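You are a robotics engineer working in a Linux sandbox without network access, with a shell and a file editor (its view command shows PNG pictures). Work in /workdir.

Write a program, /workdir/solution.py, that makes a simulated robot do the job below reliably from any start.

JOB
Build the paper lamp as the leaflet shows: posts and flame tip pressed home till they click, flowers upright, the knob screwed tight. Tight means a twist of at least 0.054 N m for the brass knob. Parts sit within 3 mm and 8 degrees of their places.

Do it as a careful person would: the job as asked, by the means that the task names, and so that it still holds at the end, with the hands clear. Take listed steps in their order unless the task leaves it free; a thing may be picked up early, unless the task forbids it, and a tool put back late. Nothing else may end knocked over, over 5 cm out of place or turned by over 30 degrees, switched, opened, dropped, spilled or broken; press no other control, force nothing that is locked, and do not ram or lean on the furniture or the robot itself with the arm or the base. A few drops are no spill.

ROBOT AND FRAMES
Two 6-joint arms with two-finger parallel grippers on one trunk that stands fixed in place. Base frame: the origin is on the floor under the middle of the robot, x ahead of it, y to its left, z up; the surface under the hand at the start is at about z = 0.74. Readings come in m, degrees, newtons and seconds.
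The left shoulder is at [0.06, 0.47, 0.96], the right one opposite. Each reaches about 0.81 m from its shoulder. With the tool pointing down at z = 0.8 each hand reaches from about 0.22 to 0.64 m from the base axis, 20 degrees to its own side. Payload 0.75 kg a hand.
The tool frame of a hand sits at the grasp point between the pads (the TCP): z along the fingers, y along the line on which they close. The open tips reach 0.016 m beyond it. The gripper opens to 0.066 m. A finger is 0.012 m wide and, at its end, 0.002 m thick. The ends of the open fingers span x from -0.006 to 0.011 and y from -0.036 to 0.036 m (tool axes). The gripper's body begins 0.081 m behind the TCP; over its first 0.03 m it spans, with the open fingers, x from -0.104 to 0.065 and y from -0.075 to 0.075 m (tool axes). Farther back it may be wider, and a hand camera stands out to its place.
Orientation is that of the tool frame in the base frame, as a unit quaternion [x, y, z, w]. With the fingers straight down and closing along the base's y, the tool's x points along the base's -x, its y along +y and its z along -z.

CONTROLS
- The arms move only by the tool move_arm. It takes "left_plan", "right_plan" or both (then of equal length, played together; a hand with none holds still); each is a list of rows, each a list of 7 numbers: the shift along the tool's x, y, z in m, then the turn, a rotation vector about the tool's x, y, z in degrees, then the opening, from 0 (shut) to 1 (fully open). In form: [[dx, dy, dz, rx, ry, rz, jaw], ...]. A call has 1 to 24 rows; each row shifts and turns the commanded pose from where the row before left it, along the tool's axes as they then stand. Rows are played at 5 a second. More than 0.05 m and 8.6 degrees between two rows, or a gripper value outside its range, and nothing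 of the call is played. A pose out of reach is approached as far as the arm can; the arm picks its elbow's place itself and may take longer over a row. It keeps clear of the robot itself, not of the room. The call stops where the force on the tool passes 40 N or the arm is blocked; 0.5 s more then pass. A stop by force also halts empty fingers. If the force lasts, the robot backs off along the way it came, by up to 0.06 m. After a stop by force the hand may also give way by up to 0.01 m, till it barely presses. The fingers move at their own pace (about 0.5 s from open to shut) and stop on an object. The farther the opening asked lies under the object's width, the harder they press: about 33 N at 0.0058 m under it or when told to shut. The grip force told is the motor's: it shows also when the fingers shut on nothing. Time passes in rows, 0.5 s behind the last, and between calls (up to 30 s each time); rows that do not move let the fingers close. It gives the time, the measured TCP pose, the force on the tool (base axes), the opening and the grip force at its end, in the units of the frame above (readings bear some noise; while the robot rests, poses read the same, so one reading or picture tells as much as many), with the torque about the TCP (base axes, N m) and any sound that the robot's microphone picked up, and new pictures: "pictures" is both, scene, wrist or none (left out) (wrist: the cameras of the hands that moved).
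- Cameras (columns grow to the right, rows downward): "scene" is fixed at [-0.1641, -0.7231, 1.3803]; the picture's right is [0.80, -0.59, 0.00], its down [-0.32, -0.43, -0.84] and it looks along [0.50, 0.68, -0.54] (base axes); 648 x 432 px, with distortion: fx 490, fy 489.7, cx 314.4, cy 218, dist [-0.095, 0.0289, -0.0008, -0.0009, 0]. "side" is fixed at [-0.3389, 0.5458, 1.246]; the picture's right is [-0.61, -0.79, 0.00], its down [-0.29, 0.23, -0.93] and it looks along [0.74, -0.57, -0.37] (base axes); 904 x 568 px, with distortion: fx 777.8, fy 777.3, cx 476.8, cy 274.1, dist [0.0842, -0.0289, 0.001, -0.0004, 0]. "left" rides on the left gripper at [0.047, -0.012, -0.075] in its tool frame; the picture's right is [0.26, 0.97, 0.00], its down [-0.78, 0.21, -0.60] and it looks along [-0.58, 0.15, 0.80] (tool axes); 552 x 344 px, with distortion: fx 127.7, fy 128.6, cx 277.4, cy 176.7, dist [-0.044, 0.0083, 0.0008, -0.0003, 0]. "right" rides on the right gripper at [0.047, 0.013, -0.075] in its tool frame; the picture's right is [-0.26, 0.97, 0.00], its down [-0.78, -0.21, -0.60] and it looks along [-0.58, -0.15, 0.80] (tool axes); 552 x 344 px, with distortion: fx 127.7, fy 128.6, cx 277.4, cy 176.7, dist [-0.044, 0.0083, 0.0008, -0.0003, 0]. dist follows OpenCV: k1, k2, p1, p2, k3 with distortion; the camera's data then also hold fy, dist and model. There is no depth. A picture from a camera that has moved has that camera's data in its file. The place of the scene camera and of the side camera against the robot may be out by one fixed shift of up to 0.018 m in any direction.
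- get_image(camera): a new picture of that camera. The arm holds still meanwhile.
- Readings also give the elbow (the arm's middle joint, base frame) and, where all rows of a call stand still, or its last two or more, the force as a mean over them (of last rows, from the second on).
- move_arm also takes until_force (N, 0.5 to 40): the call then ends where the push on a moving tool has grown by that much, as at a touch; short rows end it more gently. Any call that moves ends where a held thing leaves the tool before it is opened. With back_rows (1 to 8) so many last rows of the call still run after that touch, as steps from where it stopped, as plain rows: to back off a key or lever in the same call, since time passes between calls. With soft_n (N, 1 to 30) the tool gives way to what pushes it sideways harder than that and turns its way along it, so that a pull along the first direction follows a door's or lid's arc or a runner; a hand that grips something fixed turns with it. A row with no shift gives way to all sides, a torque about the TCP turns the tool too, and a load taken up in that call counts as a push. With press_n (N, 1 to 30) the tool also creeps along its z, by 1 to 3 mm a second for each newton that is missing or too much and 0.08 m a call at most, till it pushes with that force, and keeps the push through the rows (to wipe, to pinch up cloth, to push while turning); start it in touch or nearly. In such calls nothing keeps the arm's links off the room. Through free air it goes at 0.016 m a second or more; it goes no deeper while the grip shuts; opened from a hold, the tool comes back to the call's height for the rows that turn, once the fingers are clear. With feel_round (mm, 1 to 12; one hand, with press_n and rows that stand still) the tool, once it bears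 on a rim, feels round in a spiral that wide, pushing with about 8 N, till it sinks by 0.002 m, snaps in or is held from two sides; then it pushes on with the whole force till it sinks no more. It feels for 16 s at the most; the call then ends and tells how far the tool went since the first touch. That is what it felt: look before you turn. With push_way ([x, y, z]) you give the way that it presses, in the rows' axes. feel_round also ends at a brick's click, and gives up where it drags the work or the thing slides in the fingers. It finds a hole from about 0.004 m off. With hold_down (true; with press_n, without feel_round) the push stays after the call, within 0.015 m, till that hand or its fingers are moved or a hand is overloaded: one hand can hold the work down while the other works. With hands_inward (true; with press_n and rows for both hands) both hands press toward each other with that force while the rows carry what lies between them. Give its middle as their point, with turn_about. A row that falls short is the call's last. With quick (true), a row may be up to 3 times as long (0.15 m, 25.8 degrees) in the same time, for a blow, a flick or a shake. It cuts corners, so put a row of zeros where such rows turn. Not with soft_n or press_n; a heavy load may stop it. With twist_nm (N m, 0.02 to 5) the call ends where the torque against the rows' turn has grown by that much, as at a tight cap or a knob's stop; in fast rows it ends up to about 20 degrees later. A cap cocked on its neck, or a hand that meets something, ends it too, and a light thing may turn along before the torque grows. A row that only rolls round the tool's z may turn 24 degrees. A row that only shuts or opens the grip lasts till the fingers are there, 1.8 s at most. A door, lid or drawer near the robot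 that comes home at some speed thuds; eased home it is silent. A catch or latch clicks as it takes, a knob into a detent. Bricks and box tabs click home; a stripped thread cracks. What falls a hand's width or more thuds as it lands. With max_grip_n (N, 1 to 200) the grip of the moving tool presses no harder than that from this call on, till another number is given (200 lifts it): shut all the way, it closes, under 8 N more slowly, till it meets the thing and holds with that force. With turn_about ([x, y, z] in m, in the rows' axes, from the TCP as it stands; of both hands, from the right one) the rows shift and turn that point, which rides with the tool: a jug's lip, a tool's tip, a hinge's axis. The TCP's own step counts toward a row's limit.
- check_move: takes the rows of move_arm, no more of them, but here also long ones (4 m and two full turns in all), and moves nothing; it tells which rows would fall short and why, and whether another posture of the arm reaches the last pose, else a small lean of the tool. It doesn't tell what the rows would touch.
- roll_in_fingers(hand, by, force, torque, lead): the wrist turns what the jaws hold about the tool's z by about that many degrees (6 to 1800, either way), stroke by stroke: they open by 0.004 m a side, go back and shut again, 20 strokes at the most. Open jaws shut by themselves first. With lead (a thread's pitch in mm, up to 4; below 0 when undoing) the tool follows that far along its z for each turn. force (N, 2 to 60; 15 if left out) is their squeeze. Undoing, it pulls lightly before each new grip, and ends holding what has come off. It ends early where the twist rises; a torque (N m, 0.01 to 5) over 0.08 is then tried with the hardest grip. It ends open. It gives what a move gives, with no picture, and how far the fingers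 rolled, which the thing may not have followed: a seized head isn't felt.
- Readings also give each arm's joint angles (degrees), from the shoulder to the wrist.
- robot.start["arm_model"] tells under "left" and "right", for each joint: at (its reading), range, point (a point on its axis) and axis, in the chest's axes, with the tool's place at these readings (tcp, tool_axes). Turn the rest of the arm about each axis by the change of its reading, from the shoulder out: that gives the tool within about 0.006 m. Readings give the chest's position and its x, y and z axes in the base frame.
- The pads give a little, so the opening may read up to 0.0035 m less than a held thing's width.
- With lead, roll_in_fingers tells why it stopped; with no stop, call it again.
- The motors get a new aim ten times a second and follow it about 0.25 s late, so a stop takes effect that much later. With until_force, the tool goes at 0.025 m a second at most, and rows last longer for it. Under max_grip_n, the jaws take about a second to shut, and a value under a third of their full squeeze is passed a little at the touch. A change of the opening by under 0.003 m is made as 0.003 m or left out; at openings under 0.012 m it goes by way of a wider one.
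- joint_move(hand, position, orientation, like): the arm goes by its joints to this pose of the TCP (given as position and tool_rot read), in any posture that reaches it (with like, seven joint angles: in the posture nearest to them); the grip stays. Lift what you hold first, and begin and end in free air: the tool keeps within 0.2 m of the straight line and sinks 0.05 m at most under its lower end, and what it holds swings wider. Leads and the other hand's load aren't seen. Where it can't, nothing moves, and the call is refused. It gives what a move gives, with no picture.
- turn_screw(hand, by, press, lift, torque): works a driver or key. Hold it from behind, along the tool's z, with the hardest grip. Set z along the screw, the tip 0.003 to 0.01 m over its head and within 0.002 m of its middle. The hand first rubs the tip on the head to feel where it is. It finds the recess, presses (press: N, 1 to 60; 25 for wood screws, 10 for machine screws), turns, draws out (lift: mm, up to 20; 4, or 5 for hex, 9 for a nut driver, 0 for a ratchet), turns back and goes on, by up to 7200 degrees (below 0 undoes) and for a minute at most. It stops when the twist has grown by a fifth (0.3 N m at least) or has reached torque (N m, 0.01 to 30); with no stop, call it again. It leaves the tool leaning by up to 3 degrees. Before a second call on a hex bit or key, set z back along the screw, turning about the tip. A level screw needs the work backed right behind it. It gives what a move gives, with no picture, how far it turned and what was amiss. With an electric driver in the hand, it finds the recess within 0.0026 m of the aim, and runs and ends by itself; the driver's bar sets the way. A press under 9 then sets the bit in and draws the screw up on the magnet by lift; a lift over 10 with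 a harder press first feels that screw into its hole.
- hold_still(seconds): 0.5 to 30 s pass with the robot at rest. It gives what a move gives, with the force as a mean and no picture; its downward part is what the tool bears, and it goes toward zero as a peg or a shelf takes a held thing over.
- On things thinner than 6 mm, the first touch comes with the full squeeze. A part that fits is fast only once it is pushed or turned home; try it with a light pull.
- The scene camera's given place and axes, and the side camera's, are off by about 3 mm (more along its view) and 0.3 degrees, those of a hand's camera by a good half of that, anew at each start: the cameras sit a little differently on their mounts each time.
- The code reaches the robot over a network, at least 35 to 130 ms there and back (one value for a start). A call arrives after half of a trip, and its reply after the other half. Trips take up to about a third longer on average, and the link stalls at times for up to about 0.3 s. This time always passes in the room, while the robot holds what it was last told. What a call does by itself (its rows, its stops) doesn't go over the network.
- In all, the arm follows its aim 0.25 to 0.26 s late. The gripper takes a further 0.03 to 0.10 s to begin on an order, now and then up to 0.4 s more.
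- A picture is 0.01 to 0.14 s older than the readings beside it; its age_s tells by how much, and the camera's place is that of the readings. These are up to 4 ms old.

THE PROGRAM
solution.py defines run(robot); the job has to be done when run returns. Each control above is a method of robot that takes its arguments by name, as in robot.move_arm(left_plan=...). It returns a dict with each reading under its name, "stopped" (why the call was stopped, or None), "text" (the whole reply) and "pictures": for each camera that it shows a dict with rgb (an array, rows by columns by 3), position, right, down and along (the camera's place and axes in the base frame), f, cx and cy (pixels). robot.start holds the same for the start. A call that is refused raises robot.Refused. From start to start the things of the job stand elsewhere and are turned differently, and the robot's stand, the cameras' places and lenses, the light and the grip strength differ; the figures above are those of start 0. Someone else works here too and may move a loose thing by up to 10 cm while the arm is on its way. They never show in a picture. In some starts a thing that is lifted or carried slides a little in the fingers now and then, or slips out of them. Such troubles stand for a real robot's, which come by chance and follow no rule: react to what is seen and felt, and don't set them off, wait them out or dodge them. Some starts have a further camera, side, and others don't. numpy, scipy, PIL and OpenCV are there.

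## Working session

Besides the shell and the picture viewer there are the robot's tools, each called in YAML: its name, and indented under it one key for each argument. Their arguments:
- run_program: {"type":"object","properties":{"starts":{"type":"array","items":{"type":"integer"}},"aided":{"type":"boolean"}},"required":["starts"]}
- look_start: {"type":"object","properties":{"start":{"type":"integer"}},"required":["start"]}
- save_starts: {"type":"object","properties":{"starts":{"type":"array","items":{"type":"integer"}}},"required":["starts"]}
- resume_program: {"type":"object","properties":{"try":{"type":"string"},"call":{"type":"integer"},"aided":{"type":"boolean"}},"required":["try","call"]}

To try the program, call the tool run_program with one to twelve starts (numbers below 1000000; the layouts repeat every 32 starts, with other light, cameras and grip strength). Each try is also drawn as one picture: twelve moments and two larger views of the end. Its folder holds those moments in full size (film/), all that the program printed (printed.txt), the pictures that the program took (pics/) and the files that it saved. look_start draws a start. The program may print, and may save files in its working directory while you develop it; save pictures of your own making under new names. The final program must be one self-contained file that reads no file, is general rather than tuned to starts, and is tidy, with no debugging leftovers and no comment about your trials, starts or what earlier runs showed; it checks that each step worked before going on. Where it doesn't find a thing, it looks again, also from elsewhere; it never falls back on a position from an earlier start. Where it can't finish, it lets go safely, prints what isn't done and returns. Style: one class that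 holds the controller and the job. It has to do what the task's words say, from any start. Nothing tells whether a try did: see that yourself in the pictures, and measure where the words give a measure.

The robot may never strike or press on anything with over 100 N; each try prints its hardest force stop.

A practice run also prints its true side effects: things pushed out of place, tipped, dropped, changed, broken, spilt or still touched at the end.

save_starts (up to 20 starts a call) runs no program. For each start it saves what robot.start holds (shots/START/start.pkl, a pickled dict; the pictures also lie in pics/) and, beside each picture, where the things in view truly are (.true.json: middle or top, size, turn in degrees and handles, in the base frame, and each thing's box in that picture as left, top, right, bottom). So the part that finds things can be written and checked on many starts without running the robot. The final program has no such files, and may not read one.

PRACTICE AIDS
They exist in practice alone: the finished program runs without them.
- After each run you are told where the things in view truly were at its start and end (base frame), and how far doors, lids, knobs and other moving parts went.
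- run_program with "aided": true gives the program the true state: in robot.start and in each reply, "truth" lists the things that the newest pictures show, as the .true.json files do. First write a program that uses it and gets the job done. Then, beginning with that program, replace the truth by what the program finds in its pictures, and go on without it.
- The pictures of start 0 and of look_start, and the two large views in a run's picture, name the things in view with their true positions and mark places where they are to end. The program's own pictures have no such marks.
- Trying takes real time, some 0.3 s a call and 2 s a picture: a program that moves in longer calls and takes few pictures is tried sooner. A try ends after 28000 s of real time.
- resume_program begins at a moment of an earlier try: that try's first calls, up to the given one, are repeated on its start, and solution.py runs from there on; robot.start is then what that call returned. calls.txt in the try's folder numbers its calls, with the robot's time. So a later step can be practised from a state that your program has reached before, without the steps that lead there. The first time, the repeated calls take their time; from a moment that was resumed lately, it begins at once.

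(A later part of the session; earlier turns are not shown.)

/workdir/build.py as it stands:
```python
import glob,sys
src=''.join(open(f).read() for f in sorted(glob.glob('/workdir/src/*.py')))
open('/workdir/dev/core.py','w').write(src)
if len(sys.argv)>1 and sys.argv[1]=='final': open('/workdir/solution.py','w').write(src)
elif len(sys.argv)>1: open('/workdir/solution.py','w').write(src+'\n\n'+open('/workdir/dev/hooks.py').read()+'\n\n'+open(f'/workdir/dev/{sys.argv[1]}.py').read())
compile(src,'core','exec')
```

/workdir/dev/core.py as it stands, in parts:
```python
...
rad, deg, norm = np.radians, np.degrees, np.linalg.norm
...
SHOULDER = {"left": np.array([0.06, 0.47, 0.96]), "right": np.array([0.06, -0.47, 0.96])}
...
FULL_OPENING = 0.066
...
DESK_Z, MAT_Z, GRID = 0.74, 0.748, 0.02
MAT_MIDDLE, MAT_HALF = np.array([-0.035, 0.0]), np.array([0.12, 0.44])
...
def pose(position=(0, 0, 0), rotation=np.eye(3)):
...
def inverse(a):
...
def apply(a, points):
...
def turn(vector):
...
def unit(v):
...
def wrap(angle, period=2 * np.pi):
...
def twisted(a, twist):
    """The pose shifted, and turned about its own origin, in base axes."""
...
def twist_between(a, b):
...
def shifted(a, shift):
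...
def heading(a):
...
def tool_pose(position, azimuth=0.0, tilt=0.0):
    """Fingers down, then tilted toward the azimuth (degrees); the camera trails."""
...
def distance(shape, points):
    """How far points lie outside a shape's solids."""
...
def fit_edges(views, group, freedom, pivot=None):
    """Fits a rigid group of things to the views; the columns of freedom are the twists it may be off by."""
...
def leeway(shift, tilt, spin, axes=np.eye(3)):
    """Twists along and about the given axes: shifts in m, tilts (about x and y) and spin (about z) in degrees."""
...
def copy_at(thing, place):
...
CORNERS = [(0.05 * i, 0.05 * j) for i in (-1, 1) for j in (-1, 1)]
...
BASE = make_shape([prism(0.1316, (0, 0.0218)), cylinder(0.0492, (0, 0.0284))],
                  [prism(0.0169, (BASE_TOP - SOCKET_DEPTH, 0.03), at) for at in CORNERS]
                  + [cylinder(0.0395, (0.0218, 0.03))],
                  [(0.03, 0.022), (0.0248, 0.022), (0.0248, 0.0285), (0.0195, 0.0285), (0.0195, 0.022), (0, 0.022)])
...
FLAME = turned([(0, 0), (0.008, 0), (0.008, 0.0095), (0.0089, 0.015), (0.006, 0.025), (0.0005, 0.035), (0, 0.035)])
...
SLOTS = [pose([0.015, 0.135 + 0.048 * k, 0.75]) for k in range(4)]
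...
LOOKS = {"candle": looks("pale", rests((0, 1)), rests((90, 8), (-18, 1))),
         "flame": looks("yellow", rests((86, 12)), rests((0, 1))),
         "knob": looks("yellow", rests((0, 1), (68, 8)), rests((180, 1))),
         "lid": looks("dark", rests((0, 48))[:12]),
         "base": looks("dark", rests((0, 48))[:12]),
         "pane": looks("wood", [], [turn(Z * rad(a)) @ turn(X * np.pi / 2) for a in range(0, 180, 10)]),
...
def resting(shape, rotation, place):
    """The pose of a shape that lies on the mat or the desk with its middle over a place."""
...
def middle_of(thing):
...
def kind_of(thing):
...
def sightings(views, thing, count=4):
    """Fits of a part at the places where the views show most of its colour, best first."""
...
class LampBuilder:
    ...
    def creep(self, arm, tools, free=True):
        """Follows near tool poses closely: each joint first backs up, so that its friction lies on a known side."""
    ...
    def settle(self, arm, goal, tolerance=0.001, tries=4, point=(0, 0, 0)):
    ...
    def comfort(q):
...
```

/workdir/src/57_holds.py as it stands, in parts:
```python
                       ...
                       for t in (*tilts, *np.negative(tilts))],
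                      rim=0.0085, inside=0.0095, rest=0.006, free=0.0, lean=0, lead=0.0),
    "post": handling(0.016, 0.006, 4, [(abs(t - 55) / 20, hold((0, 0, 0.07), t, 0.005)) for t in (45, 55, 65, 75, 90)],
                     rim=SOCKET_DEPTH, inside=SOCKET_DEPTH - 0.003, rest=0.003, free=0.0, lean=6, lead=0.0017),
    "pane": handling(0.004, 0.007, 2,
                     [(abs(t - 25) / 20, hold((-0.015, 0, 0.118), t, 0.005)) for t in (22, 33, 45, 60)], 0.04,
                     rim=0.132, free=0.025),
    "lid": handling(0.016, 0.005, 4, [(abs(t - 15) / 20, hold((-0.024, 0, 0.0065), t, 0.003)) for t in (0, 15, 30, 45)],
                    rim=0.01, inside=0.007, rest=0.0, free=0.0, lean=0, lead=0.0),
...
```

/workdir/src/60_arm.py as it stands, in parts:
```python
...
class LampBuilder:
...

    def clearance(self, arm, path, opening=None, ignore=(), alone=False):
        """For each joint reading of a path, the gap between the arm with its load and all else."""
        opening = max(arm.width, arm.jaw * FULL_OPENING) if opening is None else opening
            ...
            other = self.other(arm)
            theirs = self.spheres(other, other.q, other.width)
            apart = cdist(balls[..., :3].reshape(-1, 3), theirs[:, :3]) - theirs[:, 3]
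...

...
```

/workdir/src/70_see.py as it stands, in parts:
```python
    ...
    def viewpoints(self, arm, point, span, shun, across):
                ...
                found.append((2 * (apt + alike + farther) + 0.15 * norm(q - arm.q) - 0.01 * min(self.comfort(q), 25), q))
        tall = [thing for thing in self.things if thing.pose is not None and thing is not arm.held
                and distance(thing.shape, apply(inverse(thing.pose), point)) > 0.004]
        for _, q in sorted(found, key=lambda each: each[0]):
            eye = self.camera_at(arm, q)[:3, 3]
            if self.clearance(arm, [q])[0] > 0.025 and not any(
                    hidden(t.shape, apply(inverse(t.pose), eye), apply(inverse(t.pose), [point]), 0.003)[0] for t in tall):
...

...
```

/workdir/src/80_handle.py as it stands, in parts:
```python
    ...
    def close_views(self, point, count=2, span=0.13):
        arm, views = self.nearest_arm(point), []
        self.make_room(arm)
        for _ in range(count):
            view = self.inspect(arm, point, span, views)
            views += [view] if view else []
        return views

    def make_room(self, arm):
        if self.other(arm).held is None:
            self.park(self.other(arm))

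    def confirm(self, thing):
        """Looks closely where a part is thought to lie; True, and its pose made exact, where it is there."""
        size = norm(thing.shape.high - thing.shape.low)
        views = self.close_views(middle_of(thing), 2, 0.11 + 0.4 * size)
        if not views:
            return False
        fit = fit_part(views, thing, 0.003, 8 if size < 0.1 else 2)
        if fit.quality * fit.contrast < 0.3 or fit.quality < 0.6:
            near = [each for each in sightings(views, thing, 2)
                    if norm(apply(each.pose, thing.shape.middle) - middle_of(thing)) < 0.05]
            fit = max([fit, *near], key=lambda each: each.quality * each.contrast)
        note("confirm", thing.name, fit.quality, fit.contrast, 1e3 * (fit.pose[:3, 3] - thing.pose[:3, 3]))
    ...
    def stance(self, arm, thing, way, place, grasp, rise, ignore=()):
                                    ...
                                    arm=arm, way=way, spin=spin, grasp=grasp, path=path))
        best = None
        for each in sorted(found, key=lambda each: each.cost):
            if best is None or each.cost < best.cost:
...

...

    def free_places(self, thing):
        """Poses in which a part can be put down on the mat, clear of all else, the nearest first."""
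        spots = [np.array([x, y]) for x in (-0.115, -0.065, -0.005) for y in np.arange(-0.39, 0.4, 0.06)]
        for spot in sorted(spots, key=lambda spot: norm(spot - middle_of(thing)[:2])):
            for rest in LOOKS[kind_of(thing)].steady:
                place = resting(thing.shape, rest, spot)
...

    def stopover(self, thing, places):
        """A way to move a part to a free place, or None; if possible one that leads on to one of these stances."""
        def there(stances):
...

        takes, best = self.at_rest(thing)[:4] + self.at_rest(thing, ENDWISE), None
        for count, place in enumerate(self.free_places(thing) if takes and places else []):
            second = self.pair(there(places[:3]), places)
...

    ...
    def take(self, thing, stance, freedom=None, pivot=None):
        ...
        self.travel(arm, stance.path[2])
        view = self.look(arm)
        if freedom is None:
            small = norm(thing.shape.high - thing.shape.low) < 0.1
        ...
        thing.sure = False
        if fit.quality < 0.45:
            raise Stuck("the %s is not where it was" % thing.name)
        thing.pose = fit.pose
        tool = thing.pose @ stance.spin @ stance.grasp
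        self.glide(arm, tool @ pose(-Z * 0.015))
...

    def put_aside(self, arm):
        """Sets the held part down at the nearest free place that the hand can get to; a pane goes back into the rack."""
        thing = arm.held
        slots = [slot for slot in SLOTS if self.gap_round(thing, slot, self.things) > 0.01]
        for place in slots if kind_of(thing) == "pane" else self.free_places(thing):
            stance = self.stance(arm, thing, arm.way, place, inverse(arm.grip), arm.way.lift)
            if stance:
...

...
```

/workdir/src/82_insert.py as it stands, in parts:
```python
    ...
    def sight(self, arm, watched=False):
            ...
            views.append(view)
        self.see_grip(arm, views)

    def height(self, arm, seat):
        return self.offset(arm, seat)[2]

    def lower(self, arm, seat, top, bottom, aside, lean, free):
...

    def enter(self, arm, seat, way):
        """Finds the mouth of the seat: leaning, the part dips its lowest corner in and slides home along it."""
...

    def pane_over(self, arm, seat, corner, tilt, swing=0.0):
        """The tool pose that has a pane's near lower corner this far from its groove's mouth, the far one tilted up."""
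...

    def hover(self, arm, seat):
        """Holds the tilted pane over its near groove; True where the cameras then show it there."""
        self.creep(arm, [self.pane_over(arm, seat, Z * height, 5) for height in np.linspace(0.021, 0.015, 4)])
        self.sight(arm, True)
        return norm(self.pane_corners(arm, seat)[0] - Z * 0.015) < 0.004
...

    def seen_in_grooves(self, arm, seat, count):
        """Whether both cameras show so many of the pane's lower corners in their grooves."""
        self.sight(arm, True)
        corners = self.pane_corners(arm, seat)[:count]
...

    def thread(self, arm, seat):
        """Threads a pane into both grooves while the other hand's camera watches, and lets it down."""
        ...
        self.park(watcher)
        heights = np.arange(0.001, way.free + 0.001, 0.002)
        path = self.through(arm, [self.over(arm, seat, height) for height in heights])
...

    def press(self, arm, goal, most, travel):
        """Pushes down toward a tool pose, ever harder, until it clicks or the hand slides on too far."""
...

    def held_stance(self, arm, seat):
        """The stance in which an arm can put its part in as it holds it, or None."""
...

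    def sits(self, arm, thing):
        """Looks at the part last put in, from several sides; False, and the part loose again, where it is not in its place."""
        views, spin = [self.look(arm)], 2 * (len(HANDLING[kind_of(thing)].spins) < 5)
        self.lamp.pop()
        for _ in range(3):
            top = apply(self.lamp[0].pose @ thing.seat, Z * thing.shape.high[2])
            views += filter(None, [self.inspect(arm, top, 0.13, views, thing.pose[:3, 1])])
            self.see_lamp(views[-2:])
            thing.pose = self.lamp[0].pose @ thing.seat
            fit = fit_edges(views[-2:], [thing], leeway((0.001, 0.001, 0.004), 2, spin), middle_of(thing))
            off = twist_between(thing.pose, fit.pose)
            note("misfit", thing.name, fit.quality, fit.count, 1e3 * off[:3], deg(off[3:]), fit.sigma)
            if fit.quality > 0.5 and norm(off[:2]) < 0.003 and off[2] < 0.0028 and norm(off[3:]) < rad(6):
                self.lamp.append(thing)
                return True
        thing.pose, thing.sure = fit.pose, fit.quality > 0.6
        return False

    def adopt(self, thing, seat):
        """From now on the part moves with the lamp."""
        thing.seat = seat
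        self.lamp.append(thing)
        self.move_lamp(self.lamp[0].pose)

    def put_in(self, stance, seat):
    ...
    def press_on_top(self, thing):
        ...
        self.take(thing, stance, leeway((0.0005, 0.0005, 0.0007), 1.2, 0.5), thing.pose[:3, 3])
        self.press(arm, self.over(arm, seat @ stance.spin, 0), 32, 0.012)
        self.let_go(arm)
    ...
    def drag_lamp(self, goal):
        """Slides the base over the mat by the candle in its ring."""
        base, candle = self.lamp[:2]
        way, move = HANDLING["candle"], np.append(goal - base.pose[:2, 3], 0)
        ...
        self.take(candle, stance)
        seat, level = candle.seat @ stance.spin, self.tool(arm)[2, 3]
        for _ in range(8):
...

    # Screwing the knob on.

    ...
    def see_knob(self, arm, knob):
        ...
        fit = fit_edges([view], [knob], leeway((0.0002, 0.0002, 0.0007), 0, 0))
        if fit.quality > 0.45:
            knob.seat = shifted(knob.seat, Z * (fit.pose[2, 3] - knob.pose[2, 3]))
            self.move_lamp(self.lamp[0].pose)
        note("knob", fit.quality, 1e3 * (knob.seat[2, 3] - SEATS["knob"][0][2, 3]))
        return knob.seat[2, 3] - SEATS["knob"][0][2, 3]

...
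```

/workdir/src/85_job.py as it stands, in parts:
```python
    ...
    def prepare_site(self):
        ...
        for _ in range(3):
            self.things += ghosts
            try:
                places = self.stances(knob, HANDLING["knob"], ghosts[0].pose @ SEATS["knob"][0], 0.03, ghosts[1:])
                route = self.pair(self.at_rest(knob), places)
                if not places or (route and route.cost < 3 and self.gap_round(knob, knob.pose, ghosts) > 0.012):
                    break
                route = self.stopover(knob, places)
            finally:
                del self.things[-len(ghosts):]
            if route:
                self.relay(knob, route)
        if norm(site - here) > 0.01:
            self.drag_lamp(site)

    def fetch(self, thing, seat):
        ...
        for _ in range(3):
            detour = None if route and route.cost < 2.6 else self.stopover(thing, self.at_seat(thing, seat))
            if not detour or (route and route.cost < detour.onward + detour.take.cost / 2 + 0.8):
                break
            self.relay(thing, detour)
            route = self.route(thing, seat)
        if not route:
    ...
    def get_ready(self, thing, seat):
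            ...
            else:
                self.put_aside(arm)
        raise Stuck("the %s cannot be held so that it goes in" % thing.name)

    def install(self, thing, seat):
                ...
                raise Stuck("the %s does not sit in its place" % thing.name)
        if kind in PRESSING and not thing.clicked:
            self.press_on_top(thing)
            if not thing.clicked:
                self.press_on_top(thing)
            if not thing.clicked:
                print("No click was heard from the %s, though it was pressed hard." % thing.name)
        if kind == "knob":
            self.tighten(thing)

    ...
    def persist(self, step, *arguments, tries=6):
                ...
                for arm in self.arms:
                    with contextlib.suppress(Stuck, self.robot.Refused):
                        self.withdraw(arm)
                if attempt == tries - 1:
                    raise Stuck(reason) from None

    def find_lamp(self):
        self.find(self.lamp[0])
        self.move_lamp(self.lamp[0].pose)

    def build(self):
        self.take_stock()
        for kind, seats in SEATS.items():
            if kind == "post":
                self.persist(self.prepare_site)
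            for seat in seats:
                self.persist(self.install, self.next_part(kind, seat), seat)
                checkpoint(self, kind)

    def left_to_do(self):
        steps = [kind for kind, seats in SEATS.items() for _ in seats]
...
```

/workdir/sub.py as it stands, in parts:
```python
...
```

```bash
cd /workdir && cp -r src old/src_ctx9 && cat > /tmp/p.py <<'EOF'
from sub import *
# clearance against another posture of the other arm
sub('60_arm.py','def clearance(self, arm, path, opening=None, ignore=(), alone=False):','def clearance(self, arm, path, opening=None, ignore=(), alone=False, beside=None):')
sub('60_arm.py','"""For each joint reading of a path, the gap between the arm with its load and all else."""','"""For each joint reading of a path, the gap between the arm with its load and all else (the other arm: beside)."""')
sub('60_arm.py','theirs = self.spheres(other, other.q, other.width)','theirs = self.spheres(other, other.q if beside is None else beside, other.width)')
# viewpoints: the lamp's own parts do not count as hiding its base
sub('70_see.py','''        tall = [thing for thing in self.things if thing.pose is not None and thing is not arm.held
                and distance(thing.shape, apply(inverse(thing.pose), point)) > 0.004]
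''','''        tall = [thing for thing in self.things if thing.pose is not None and thing is not arm.held
                and distance(thing.shape, apply(inverse(thing.pose), point)) > 0.004]
        if self.lamp and distance(BASE, apply(inverse(self.lamp[0].pose), point)) < 0.004:
            tall = [thing for thing in tall if not self.built_in(thing)]
''')
# holds
sub('57_holds.py','rim=0.0085, inside=0.0095, rest=0.006, free=0.0, lean=0, lead=0.0),','rim=0.0085, inside=0.0072, rest=0.006, free=0.0),')
sub('57_holds.py','rest=0.003, free=0.0, lean=6, lead=0.0017),','rest=0.003, free=0.0, lean=6, lead=0.0017, shown=0.06),')
sub('57_holds.py','rim=0.132, free=0.025),','rim=0.132, free=0.025, shown=0.142),')
sub('57_holds.py','hold((-0.024, 0, 0.0065), t, 0.003)','hold((-0.022, 0, 0.0065), t, 0.0046 - t / 25000)')
# stopover with takes judged by the caller
sub('80_handle.py','''    def free_places(self, thing):
        """Poses in which a part can be put down on the mat, clear of all else, the nearest first."""''','''    def free_places(self, thing, rests=None):
        """Poses in which a part can be put down on the mat, clear of all else, the nearest first."""''')
sub('80_handle.py','for rest in LOOKS[kind_of(thing)].steady:','for rest in rests or LOOKS[kind_of(thing)].steady:')
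sub('80_handle.py','''    def stopover(self, thing, places):
        """A way to move a part to a free place, or None; if possible one that leads on to one of these stances."""''','''    def takes(self, thing):
        return self.at_rest(thing)[:4] + self.at_rest(thing, ENDWISE)

    def stopover(self, thing, takes, places):
        """A way to take a part to a free place, or None; if possible one that leads on to one of the placing stances."""''')
sub('80_handle.py','        takes, best = self.at_rest(thing)[:4] + self.at_rest(thing, ENDWISE), None\n','        best = None\n')
sub('85_job.py','self.stopover(thing, self.at_seat(thing, seat))','self.stopover(thing, self.takes(thing), self.at_seat(thing, seat))')
sub('85_job.py','''            self.things += ghosts
''','''            takes = self.takes(knob)
            self.things += ghosts
''')
sub('85_job.py','route = self.stopover(knob, places)','route = self.stopover(knob, takes, places)')
sub('85_job.py','ghosts) > 0.012):','ghosts) > 0.022):')
sub('80_handle.py','''        slots = [slot for slot in SLOTS if self.gap_round(thing, slot, self.things) > 0.01]
        for place in slots if kind_of(thing) == "pane" else self.free_places(thing):
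''','''        slots = [slot for slot in SLOTS if self.gap_round(thing, slot, self.things) > 0.01]
        for place in [*slots, *self.free_places(thing, [np.eye(3)])] if kind_of(thing) == "pane" else self.free_places(thing):
''')
# take: a built-in part goes by the lamp where it shows too little of itself
sub('80_handle.py','''        view = self.look(arm)
        if freedom is None:''','''        view, fast = self.look(arm), self.built_in(thing)
        if fast:
            self.see_lamp([view])
        if freedom is None:''')
sub('80_handle.py','''        if fit.quality < 0.45:
            raise Stuck("the %s is not where it was" % thing.name)
        thing.pose = fit.pose
''','''        if fit.quality > 0.45:
            thing.pose = fit.pose
        elif not fast:
            raise Stuck("the %s is not where it was" % thing.name)
''')
# insertion
between('82_insert.py','    def enter(self','    def pane_over(self','''    def watch(self, arm, seat):
        """Brings the other hand's camera to where it sees the held part from the side; False where it has no room."""
        watcher, way = self.other(arm), arm.way
        lowest = self.through(arm, [self.over(arm, seat, way.rim - 0.005)])[0]
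        point = apply(self.lamp[0].pose @ seat, Z * way.shown)
        self.set_opening(watcher, FULL_OPENING)
        for q in self.viewpoints(watcher, point, 0.12, (), self.tool(arm)[:3, 1]):
            if self.clearance(watcher, [q], beside=lowest)[0] > 0.02:
                self.travel(watcher, q)
                return True
        return False

    def enter(self, arm, seat, watched=False):
        """Finds the mouth of the seat: leaning, the part dips its lowest corner in and slides home along it."""
        way, outward = arm.way, (self.lamp[0].pose @ seat)[:3, 3] - SHOULDER[arm.side] - arm.errors[12:]
        corners = [self.lamp[0].pose[:3, :3] @ unit(np.array([*corner, 0])) for corner in CORNERS]
        toward = max(corners, key=lambda corner: corner @ outward - sum(
            self.solve(arm, self.over(arm, seat, height, lean=np.cross(Z, corner) * rad(way.lean + 2))) is None
            for height in (0, way.rim + 0.012)))
        lean, clear = np.cross(Z, toward) * rad(way.lean), way.rim + 0.005
        for attempt in range(14):
            aside = self.random.normal(size=2) * min(attempt, 4) * 0.0003 - toward[:2] * way.lead
            self.lower(arm, seat, clear + 0.004, clear, aside, lean, True)
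            self.sight(arm, watched)
            if norm(self.offset(arm, seat) - [*aside, clear]) > 0.005:
                continue
            self.lower(arm, seat, clear, way.rim - 0.003, aside, lean, False)
            for force in (0, 1, 2, 3):
                if not way.inside < self.height(arm, seat) < way.rim + 0.003:
                    break
                goal = self.over(arm, seat, way.rim - 0.004, aside + 1.6 * toward[:2] * way.lead, lean)
                self.glide(arm, goal, 0.002, push=force * (toward * way.lead * 400 - Z))
                note("slide", 1e3 * self.offset(arm, seat), self.reply[arm.side + "_contact_force"])
            self.sight(arm, watched)
            if self.height(arm, seat) < way.inside or arm.held.clicked:
                return
            self.rise(arm, 0.008)
        raise Stuck("the %s does not find its seat" % arm.held.name)

    def plug(self, arm, seat):
        """Sets the flame on its peg until it gives under a light push; more than a small lift would raise the candle."""
        way, upright = arm.way, np.zeros(3)
        self.lower(arm, seat, way.rim + 0.009, way.rim + 0.005, (0, 0), upright, True)
        for attempt in range(8):
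            self.sight(arm)
            aside = self.random.normal(size=2) * min(attempt, 3) * 0.0003
            self.lower(arm, seat, way.rim + 0.004, way.rim - 0.002, aside, upright, False)
            heights = [self.height(arm, seat)]
            for force in (4, 7, 9):
                self.push_down(arm, self.over(arm, seat, 0, aside), force)
                heights.append(self.height(arm, seat))
                if heights[-1] < way.inside or min(max(heights), way.rim) - heights[-1] > 0.0009 or arm.held.clicked:
                    return
            self.glide(arm, self.over(arm, seat, way.rim + 0.003), 0.002, free=False)
        raise Stuck("the flame does not find its peg")

''')
sub('82_insert.py','''    def hover(self, arm, seat):''','''    def hover(self, arm, seat, watched):''')
sub('82_insert.py','''np.linspace(0.021, 0.015, 4)])
        self.sight(arm, True)''','''np.linspace(0.021, 0.015, 4)])
        self.sight(arm, watched)''')
sub('82_insert.py','''    def seen_in_grooves(self, arm, seat, count):
        """Whether both cameras show so many of the pane's lower corners in their grooves."""
        self.sight(arm, True)''','''    def seen_in_grooves(self, arm, seat, count, watched):
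        """Whether the cameras show so many of the pane's lower corners in their grooves."""
        self.sight(arm, watched)''')
between('82_insert.py','    def thread(self','        heights = np.arange(0.001, way.free','''    def thread(self, arm, seat, watched):
        """Threads a pane into both grooves."""
        aim = np.zeros(3)
        for attempt in range(20):
            if (self.hover(arm, seat, watched) and self.thread_near_corner(arm, seat, aim, min(attempt, 4) * 0.00015)
                    and self.seen_in_grooves(arm, seat, 1, watched)
                    and self.thread_far_corner(arm, seat) and self.seen_in_grooves(arm, seat, 2, watched)):
                return
            self.glide(arm, shifted(self.tool(arm), Z * (0.021 - self.pane_corners(arm, seat)[:, 2].min())), 0.005, free=False)
        raise Stuck("the pane does not find its grooves")

    def let_down(self, arm, seat):
        """Lets a pane down its grooves, as far as the hand has room."""
        way = arm.way
''')
between('82_insert.py','    def press(self','    def held_stance(self','''    def push_down(self, arm, goal, force):
        """Pushes with a force from where the hand is, straight over a tool pose."""
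        self.follow(arm, self.through(arm, [shifted(goal, Z * (self.tool(arm)[2, 3] - goal[2, 3]))]), push=-Z * force)
        note("press", force, 1e3 * (self.tool(arm)[:3, 3] - goal[:3, 3]), self.reply[arm.side + "_contact_force"])

    def press(self, arm, goal, least, travel):
        """Pushes down toward a tool pose, ever harder, until it clicks or the hand slides off."""
        for force in range(least, 32, 3):
            self.push_down(arm, goal, force)
            miss = self.tool(arm)[:3, 3] - goal[:3, 3]
            if arm.held.clicked or miss[2] < -travel or norm(miss[:2]) > travel:
                break
        self.relax(arm)

''')
between('82_insert.py','    def sits(self','    def adopt(self','''    def sits(self, arm, thing):
        """Looks at the part last put in, from several sides; False, and the part loose again, where it is not in its place."""
        way, views = HANDLING[kind_of(thing)], [self.look(arm)]
        spin, proud = 2 * (len(way.spins) < 5), way.rest if kind_of(thing) in PRESSING else 0
        self.lamp.pop()
        for _ in range(3):
            top = apply(self.lamp[0].pose @ thing.seat, Z * thing.shape.high[2])
            views += filter(None, [self.inspect(arm, top, 0.13, views, thing.pose[:3, 1])])
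            self.see_lamp(views[-2:])
            thing.pose = self.lamp[0].pose @ shifted(thing.seat, Z * proud / 2)
            fit = fit_edges(views[-2:], [thing], leeway((0.001, 0.001, 0.004), 2, spin), middle_of(thing))
            off = twist_between(self.lamp[0].pose @ thing.seat, fit.pose)
            note("misfit", thing.name, fit.quality, fit.count, 1e3 * off[:3], deg(off[3:]), fit.sigma)
            if fit.quality > 0.5 and norm(off[:2]) < 0.003 and off[2] < 0.0028 + proud and norm(off[3:]) < rad(6):
                self.adopt(thing, shifted(thing.seat, Z * np.clip(off[2], 0, proud)))
                return True
        guesses = [twisted(fit.pose, np.r_[0, 0, 0.003, rad(18) * np.cos(a), rad(18) * np.sin(a), 0]) for a in range(6)]
        fits = [fit_edges(views[-3:], [copy_at(thing, guess)], leeway(0.003, 8, spin), middle_of(thing)) for guess in guesses]
        fit = max([fit, *fits], key=lambda each: each.quality)
        note("askew", fit.quality, twist_between(thing.pose, fit.pose) * [1e3, 1e3, 1e3, 57, 57, 57])
        thing.pose, thing.sure = fit.pose, fit.quality > 0.6
        return False

''')
between('82_insert.py','''        self.make_room(arm)
        self.travel(arm, stance.path[0])''','''        if kind == "knob":
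            self.start''','''        self.make_room(arm)
        self.travel(arm, stance.path[0])
        arm.planned = arm.grip
        self.sight(arm)
        watched = kind in PASSING and self.watch(arm, seat)
        if watched:
            self.sight(arm, True)
        if kind == "pane":
            self.thread(arm, seat, watched)
            self.make_room(arm)
            self.let_down(arm, seat)
        elif kind == "flame":
            self.plug(arm, seat)
        else:
            self.enter(arm, seat, watched)
            self.make_room(arm)
            self.glide(arm, self.over(arm, seat, way.rest - 0.001), 0.003, push=-Z * 1.0)
            note("in", 1e3 * self.offset(arm, seat))
        if kind in PRESSING and not thing.clicked:
            self.press(arm, self.over(arm, seat, 0), 10 if kind == "flame" else 4, 0.0035)
''')
sub('82_insert.py','self.press(arm, self.over(arm, seat @ stance.spin, 0), 32, 0.012)','self.press(arm, self.over(arm, seat @ stance.spin, 0), 4, 0.012)')
sub('82_insert.py','''        self.see_grip(arm, views)

    def height''','''        self.see_grip(arm, views)
        if norm(twist_between(arm.planned, arm.grip)[3:]) > rad(16):
            raise Stuck("the %s has swung round in the fingers" % arm.held.name)

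    def height''')
between('82_insert.py','        seat, level = candle.seat @ stance.spin','    # Screwing the knob on.','''        seat, start, arm.planned = candle.seat @ stance.spin, shifted(self.tool(arm), -base.pose[:3, 3] * [1, 1, 0]), arm.grip
        self.lamp, flame.pose = [base], None
        try:
            for _ in range(16):
                move, before = np.append(goal - base.pose[:2, 3], 0), candle.pose[:3, 3]
                if norm(self.offset(arm, seat)) > 0.005:
                    self.rise(arm, 0.012)
                    self.enter(arm, seat)
                    self.glide(arm, self.over(arm, seat, -0.001), 0.003, push=-Z * 1.0)
                elif norm(move) < 0.005:
                    break
                else:
                    step = unit(move) * min(norm(move) + 0.002, 0.02)
                    self.glide(arm, shifted(start, base.pose[:3, 3] * [1, 1, 0] + step), 0.003, push=2.5 * unit(move) - 3 * Z)
                    self.move_lamp(shifted(base.pose, (candle.pose[:3, 3] - before) * [1, 1, 0]))
                self.see_lamp([self.look(arm)], 0.003)
                note("drag", 1e3 * self.offset(arm, seat))
        finally:
            self.lamp = [base, candle, flame]
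            self.move_lamp(base.pose)
        self.let_go(arm)
        self.see_lamp([self.look(arm)])

''')
sub('82_insert.py','base, candle = self.lamp[:2]','base, candle, flame = self.lamp')
sub('85_job.py','''        if kind in PRESSING and not thing.clicked:
            self.press_on_top(thing)
            if not thing.clicked:
                self.press_on_top(thing)
            if not thing.clicked:
                print("No click was heard from the %s, though it was pressed hard." % thing.name)
''','''        if kind in PRESSING:
            for _ in range(3):
                if not thing.clicked:
                    self.press_on_top(thing)
            if not thing.clicked:
                print("No click was heard from the %s, though it was pressed hard." % thing.name)
            thing.seat = shifted(thing.seat, Z * (seat[2, 3] - thing.seat[2, 3]))
            self.move_lamp(self.lamp[0].pose)
''')
between('85_job.py','    def find_lamp(self','    def build(self','''    def find_lamp(self):
        """Looks for the lamp where it stood, then wherever the base may show."""
        base = self.lamp[0]
        last = base.pose
        for views in self.search(middle_of(base)):
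            for guess in [last] + [fit.pose for fit in sightings(views, base)[:2]]:
                angle = heading(last) + wrap(heading(guess) - heading(last), np.pi / 2)
                self.move_lamp(pose(guess[:3, 3], turn(Z * angle)))
                with contextlib.suppress(Stuck):
                    return self.see_lamp(views, 0.006)
            self.move_lamp(last)
        raise Stuck("the lamp is not to be found")

''')
sub('82_insert.py','''        if fit.quality < 0.45:
            base.sure = False
            raise''','''        base.sure = fit.quality > 0.45
        if not base.sure:
            raise''')
between('85_job.py','''            with contextlib.suppress(Stuck, self.robot.Refused):
                if arm.held is not None:
                    self.put_aside(arm)''','zzzz_end','') if False else None
sub('85_job.py','''                    self.put_aside(arm)
                self.park(arm)''','''                    self.put_aside(arm)
            with contextlib.suppress(Stuck, self.robot.Refused):
                self.park(arm)''')
EOF
PYTHONPATH=/workdir python3 /tmp/p.py && python3 build.py full && sed -n '/def put_in/,/def press_on_top/p' src/82_insert.py && sed -n '/def let_down/,/def push_down/p' src/82_insert.py
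```

```text
    def put_in(self, stance, seat):
        """Puts the held part into its seat and lets go of it."""
        arm, way, seat = stance.arm, stance.way, seat @ stance.spin
        thing, kind = arm.held, kind_of(arm.held)
        self.make_room(arm)
        self.travel(arm, stance.path[0])
        arm.planned = arm.grip
        self.sight(arm)
        watched = kind in PASSING and self.watch(arm, seat)
        if watched:
            self.sight(arm, True)
        if kind == "pane":
            self.thread(arm, seat, watched)
            self.make_room(arm)
            self.let_down(arm, seat)
        elif kind == "flame":
            self.plug(arm, seat)
        else:
            self.enter(arm, seat, watched)
            self.make_room(arm)
            self.glide(arm, self.over(arm, seat, way.rest - 0.001), 0.003, push=-Z * 1.0)
            note("in", 1e3 * self.offset(arm, seat))
        if kind in PRESSING and not thing.clicked:
            self.press(arm, self.over(arm, seat, 0), 10 if kind == "flame" else 4, 0.0035)
        if kind == "knob":
            self.start_thread(arm)
            seat = shifted(seat, Z * way.rest)
        self.adopt(thing, seat)
        self.let_go(arm)
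        self.move_lamp(self.lamp[0].pose)

    def press_on_top(self, thing):
    def let_down(self, arm, seat):
        """Lets a pane down its grooves, as far as the hand has room."""
        way = arm.way
        heights = np.arange(0.001, way.free + 0.001, 0.002)
        path = self.through(arm, [self.over(arm, seat, height) for height in heights])
        last = min(heights[self.clearance(arm, path, way.opening, [arm.held]) > 0.002], default=way.free)
        for height in (0.12, 0.102, 0.07, 0.035, last):
            self.glide(arm, self.over(arm, seat, height), 0.005, free=False)
            note("down", 1e3 * self.offset(arm, seat), 1e3 * height)
            if self.height(arm, seat) > height + 0.006:
                raise Stuck("the pane jams in its grooves")

    def push_down(self, arm, goal, force):
```

```bash
cd /workdir && cat > /tmp/p.py <<'EOF'
from sub import *
sub('80_handle.py','''    def put_aside(self, arm):''','''    def ways_out(self, thing):
        """Straight slides that take a part past all else to where it can be gripped, the shortest first."""
        others = [self.board, *self.things]
        for length, angle in itertools.product((0.04, 0.08, 0.12), rad(np.arange(0, 360, 15))):
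            move = length * np.array([np.cos(angle), np.sin(angle), 0])
            gaps = [self.gap_round(thing, shifted(thing.pose, move * part), others) for part in np.linspace(0, 1, 9)]
            on_mat = (np.abs(middle_of(thing)[:2] + move[:2] - MAT_MIDDLE) < MAT_HALF - 0.02).all()
            if on_mat and min(gaps) > min(gaps[0], 0.003) - 0.001 and gaps[-1] > 0.02:
                yield move

    def raking(self, thing, move):
        """The easiest way to set the shut fingertips behind a part and draw them along a move, or None."""
        way, found = unit(move), []
        extent = ((middle_of(thing) - apply(thing.pose, thing.shape.skin)) @ way).max()
        for arm, azimuth, tilt, back in itertools.product(self.arms, range(-90, 91, 10), range(0, 61, 10), (0.008, 0.024)):
            tip = np.append((middle_of(thing) - way * (extent + back))[:2], MAT_Z + 0.004 + 0.004 * np.sin(rad(tilt)))
            tool = tool_pose(tip, azimuth, tilt) @ pose([-0.004, 0, -0.016])
            tools = [shifted(tool, Z * 0.04)] + [shifted(tool, (move + way * back) * part) for part in np.linspace(0, 1, 7)]
            path = [self.solve(arm, tools[0])]
            path += [self.solve(arm, each) for each in tools[1:]] if path[0] is not None else []
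            if all(q is not None and self.comfort(q) > 2 for q in path):
                gap = min(self.clearance(arm, path[:2], 0.0, alone=True).min(),
                          self.clearance(arm, path[2:], 0.0, [thing], alone=True).min())
                if gap > 0.0005:
                    found.append(Record(cost=tilt / 60 - 100 * min(gap, 0.002), arm=arm, path=path, tools=tools))
        return min(found, key=lambda each: each.cost, default=None)

    def rake(self, thing):
        """Draws a part out of a spot where no fingers fit round it."""
        moves = ((move, self.raking(thing, move)) for move in self.ways_out(thing))
        move, stroke = self.best(list(itertools.islice((each for each in moves if each[1]), 1)), thing)
        arm = stroke.arm
        note("rake", 1e3 * move, arm.side, stroke.cost)
        self.make_room(arm)
        self.set_opening(arm, 0.0)
        self.travel(arm, stroke.path[0])
        self.look(arm)
        self.creep(arm, [shifted(stroke.tools[1], Z * height) for height in np.linspace(0.04, 0.01, 6)])
        self.glide(arm, stroke.tools[1], 0.004)
        for tool in stroke.tools[3::2]:
            self.glide(arm, tool, 0.005)
        thing.pose, thing.sure = shifted(thing.pose, move), False
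        self.glide(arm, shifted(self.tool(arm), Z * 0.04 - unit(move) * 0.02), 0.01)
        self.set_opening(arm, FULL_OPENING / 2)
        self.find(thing)

    def put_aside(self, arm):''')
sub('85_job.py','''            if not detour or (route and route.cost < detour.onward + detour.take.cost / 2 + 0.8):
                break
            self.relay(thing, detour)
''','''            if detour and (not route or route.cost > detour.onward + detour.take.cost / 2 + 0.8):
                self.relay(thing, detour)
            elif not route and kind_of(thing) not in PASSING:
                self.rake(thing)
            else:
                break
''')
sub('85_job.py','''            if route:
                self.relay(knob, route)
''','''            if route:
                self.relay(knob, route)
            elif not takes:
                self.rake(knob)
''')
EOF
PYTHONPATH=/workdir python3 /tmp/p.py && python3 build.py full && cd dev && cat > t_rake.py <<'EOF'
from t_fl2 import *
j,P=scene(9); f=j.named('flame')[0]
for a in (-15,165):
  f.pose=resting(FLAME,turn(Z*rad(a))@turn(Y*rad(86)),P('flame tip')[:2]+[0,-0.004])
  print(1e3*middle_of(f),j.gap_round(f,f.pose,[j.board]),len(j.takes(f)))
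  for m in j.ways_out(f):
    t=time.time(); s=j.raking(f,m)
    print(1e3*m,s and (s.arm.side,round(s.cost,2),round(deg(np.arctan2(s.tools[1][1,2],s.tools[1][0,2]))),round(deg(np.arccos(-s.tools[1][2,2]))),1e3*apply(s.tools[1],(.004,0,.016))),round(time.time()-t,1))
EOF
python3 t_rake.py
```

```text
[  16.00  101.00  757.20] -0.003245706671357443 0
[-120.00    0.00    0.00] None 0.6
[  16.00  101.00  757.20] 0.0010487315833194177 0
[-120.00    0.00    0.00] None 0.6
```

```bash
cd /workdir && ls shots/9 shots/9/pics | head -20; python3 - <<'EOF'
import cv2,numpy as np,glob
fs=sorted(glob.glob('/workdir/shots/9/pics/*.png')); print(fs)
ims=[]
for f,c in zip(fs,[None]*9):
    im=cv2.imread(f); 
    import json
    t=json.load(open(f.replace('.png','.true.json'))); t=t if isinstance(t,list) else t.get('things',t)
    b=[x['box'] for x in t if x['name']=='flame tip' and 'box' in x]
    if b:
        x,y=(b[0][0]+b[0][2])//2,(b[0][1]+b[0][3])//2
        ims.append(cv2.resize(im[y-45:y+45,x-60:x+60],None,fx=5,fy=5,interpolation=cv2.INTER_CUBIC))
cv2.imwrite('/workdir/pics/a.png',np.hstack(ims))
EOF
```

```text
shots/9:
pics
start.pkl

shots/9/pics:
000_left.json
000_left.png
000_left.true.json
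000_right.json
000_right.png
000_right.true.json
000_scene.json
000_scene.png
000_scene.true.json
000_side.json
000_side.png
000_side.true.json
['/workdir/shots/9/pics/000_left.png', '/workdir/shots/9/pics/000_right.png', '/workdir/shots/9/pics/000_scene.png', '/workdir/shots/9/pics/000_side.png']
```

View /workdir/pics/a.png

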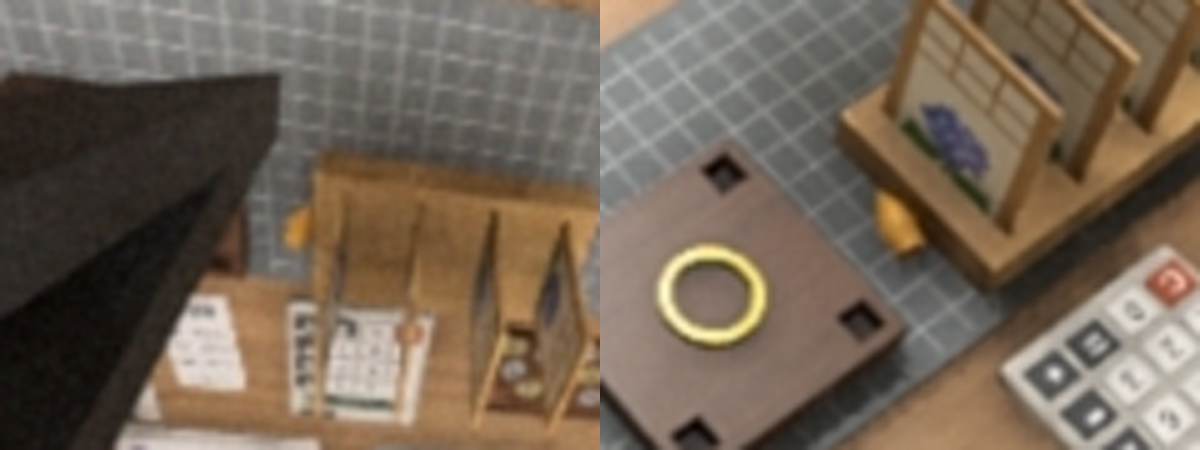

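```bash
cd /workdir && cat > /tmp/p.py <<'EOF'
from sub import *
between('80_handle.py','    def raking(self','    def put_aside(self','''    def raking(self, thing, move):
        """The easiest way to set the shut fingertips behind a part, or else on it, and draw them along a move, or None."""
        way, skin, found = unit(move), apply(thing.pose, thing.shape.skin), []
        extent, top = ((middle_of(thing) - skin) @ way).max(), skin[:, 2].max()
        spots = [(extent + 0.008, MAT_Z + 0.004), (extent + 0.024, MAT_Z + 0.004), (0.7 * extent, top), (0.2 * extent, top)]
        for arm, azimuth, tilt, (back, height) in itertools.product(self.arms, range(-90, 91, 6), range(0, 61, 6), spots):
            tool = tool_pose([*(middle_of(thing) - way * back)[:2], height], azimuth, tilt) @ pose([-0.009, 0, -0.016])
            stroke = move + way * max(0, back - extent)
            tools = [shifted(tool, Z * 0.025)] + [shifted(tool, stroke * part) for part in np.linspace(0, 1, 7)]
            path = list(itertools.takewhile(lambda q: q is not None and self.comfort(q) > 2,
                                            (self.solve(arm, each) for each in tools)))
            if len(path) == len(tools):
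                gap = min(self.clearance(arm, path[:1 + (height < top)], 0.0, alone=True).min(),
                          self.clearance(arm, path, 0.0, [thing], alone=True).min())
                if gap > 0.0005:
                    cost = tilt / 200 + (height == top) - 200 * min(gap, 0.003) - 20 * min(back, extent)
                    found.append(Record(cost=cost, arm=arm, path=path, tools=tools, push=1.5 * (height == top)))
        return min(found, key=lambda each: each.cost, default=None)

    def rake(self, thing):
        """Draws a part out of a spot where no fingers fit round it."""
        moves = ((move, self.raking(thing, move)) for move in self.ways_out(thing))
        move, stroke = self.best(list(itertools.islice((each for each in moves if each[1]), 1)), thing)
        arm, tools = stroke.arm, stroke.tools
        note("rake", 1e3 * move, arm.side, stroke.cost)
        self.make_room(arm)
        self.set_opening(arm, 0.0)
        self.travel(arm, stroke.path[0])
        self.look(arm)
        self.glide(arm, shifted(tools[1], Z * 0.008), 0.004)
        self.settle(arm, shifted(tools[1], Z * 0.008), 0.0012)
        self.look(arm)
        for tool in tools[1::2]:
            self.glide(arm, tool, 0.004, push=-Z * stroke.push)
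            note("raked", 1e3 * twist_between(tool, self.tool(arm))[:3])
            self.look(arm)
        thing.pose, thing.sure = shifted(thing.pose, move), False
        self.rise(arm, 0.04)
        self.set_opening(arm, FULL_OPENING / 2)
        self.find(thing)

''')
EOF
PYTHONPATH=/workdir python3 /tmp/p.py && python3 build.py full && cd dev && sed -i 's/for a in (-15,165)/for a in (165,)/; s/\[0,-0.004\]/[0,-0.002]/' t_rake.py && python3 t_rake.py
```

```text
[  16.00  103.00  757.20] -0.000951268416680584 0
[-120.00    0.00    0.00] ('left', np.float64(0.53), 24, 48, array([  32.31,  104.36,  769.62])) 4.3
```

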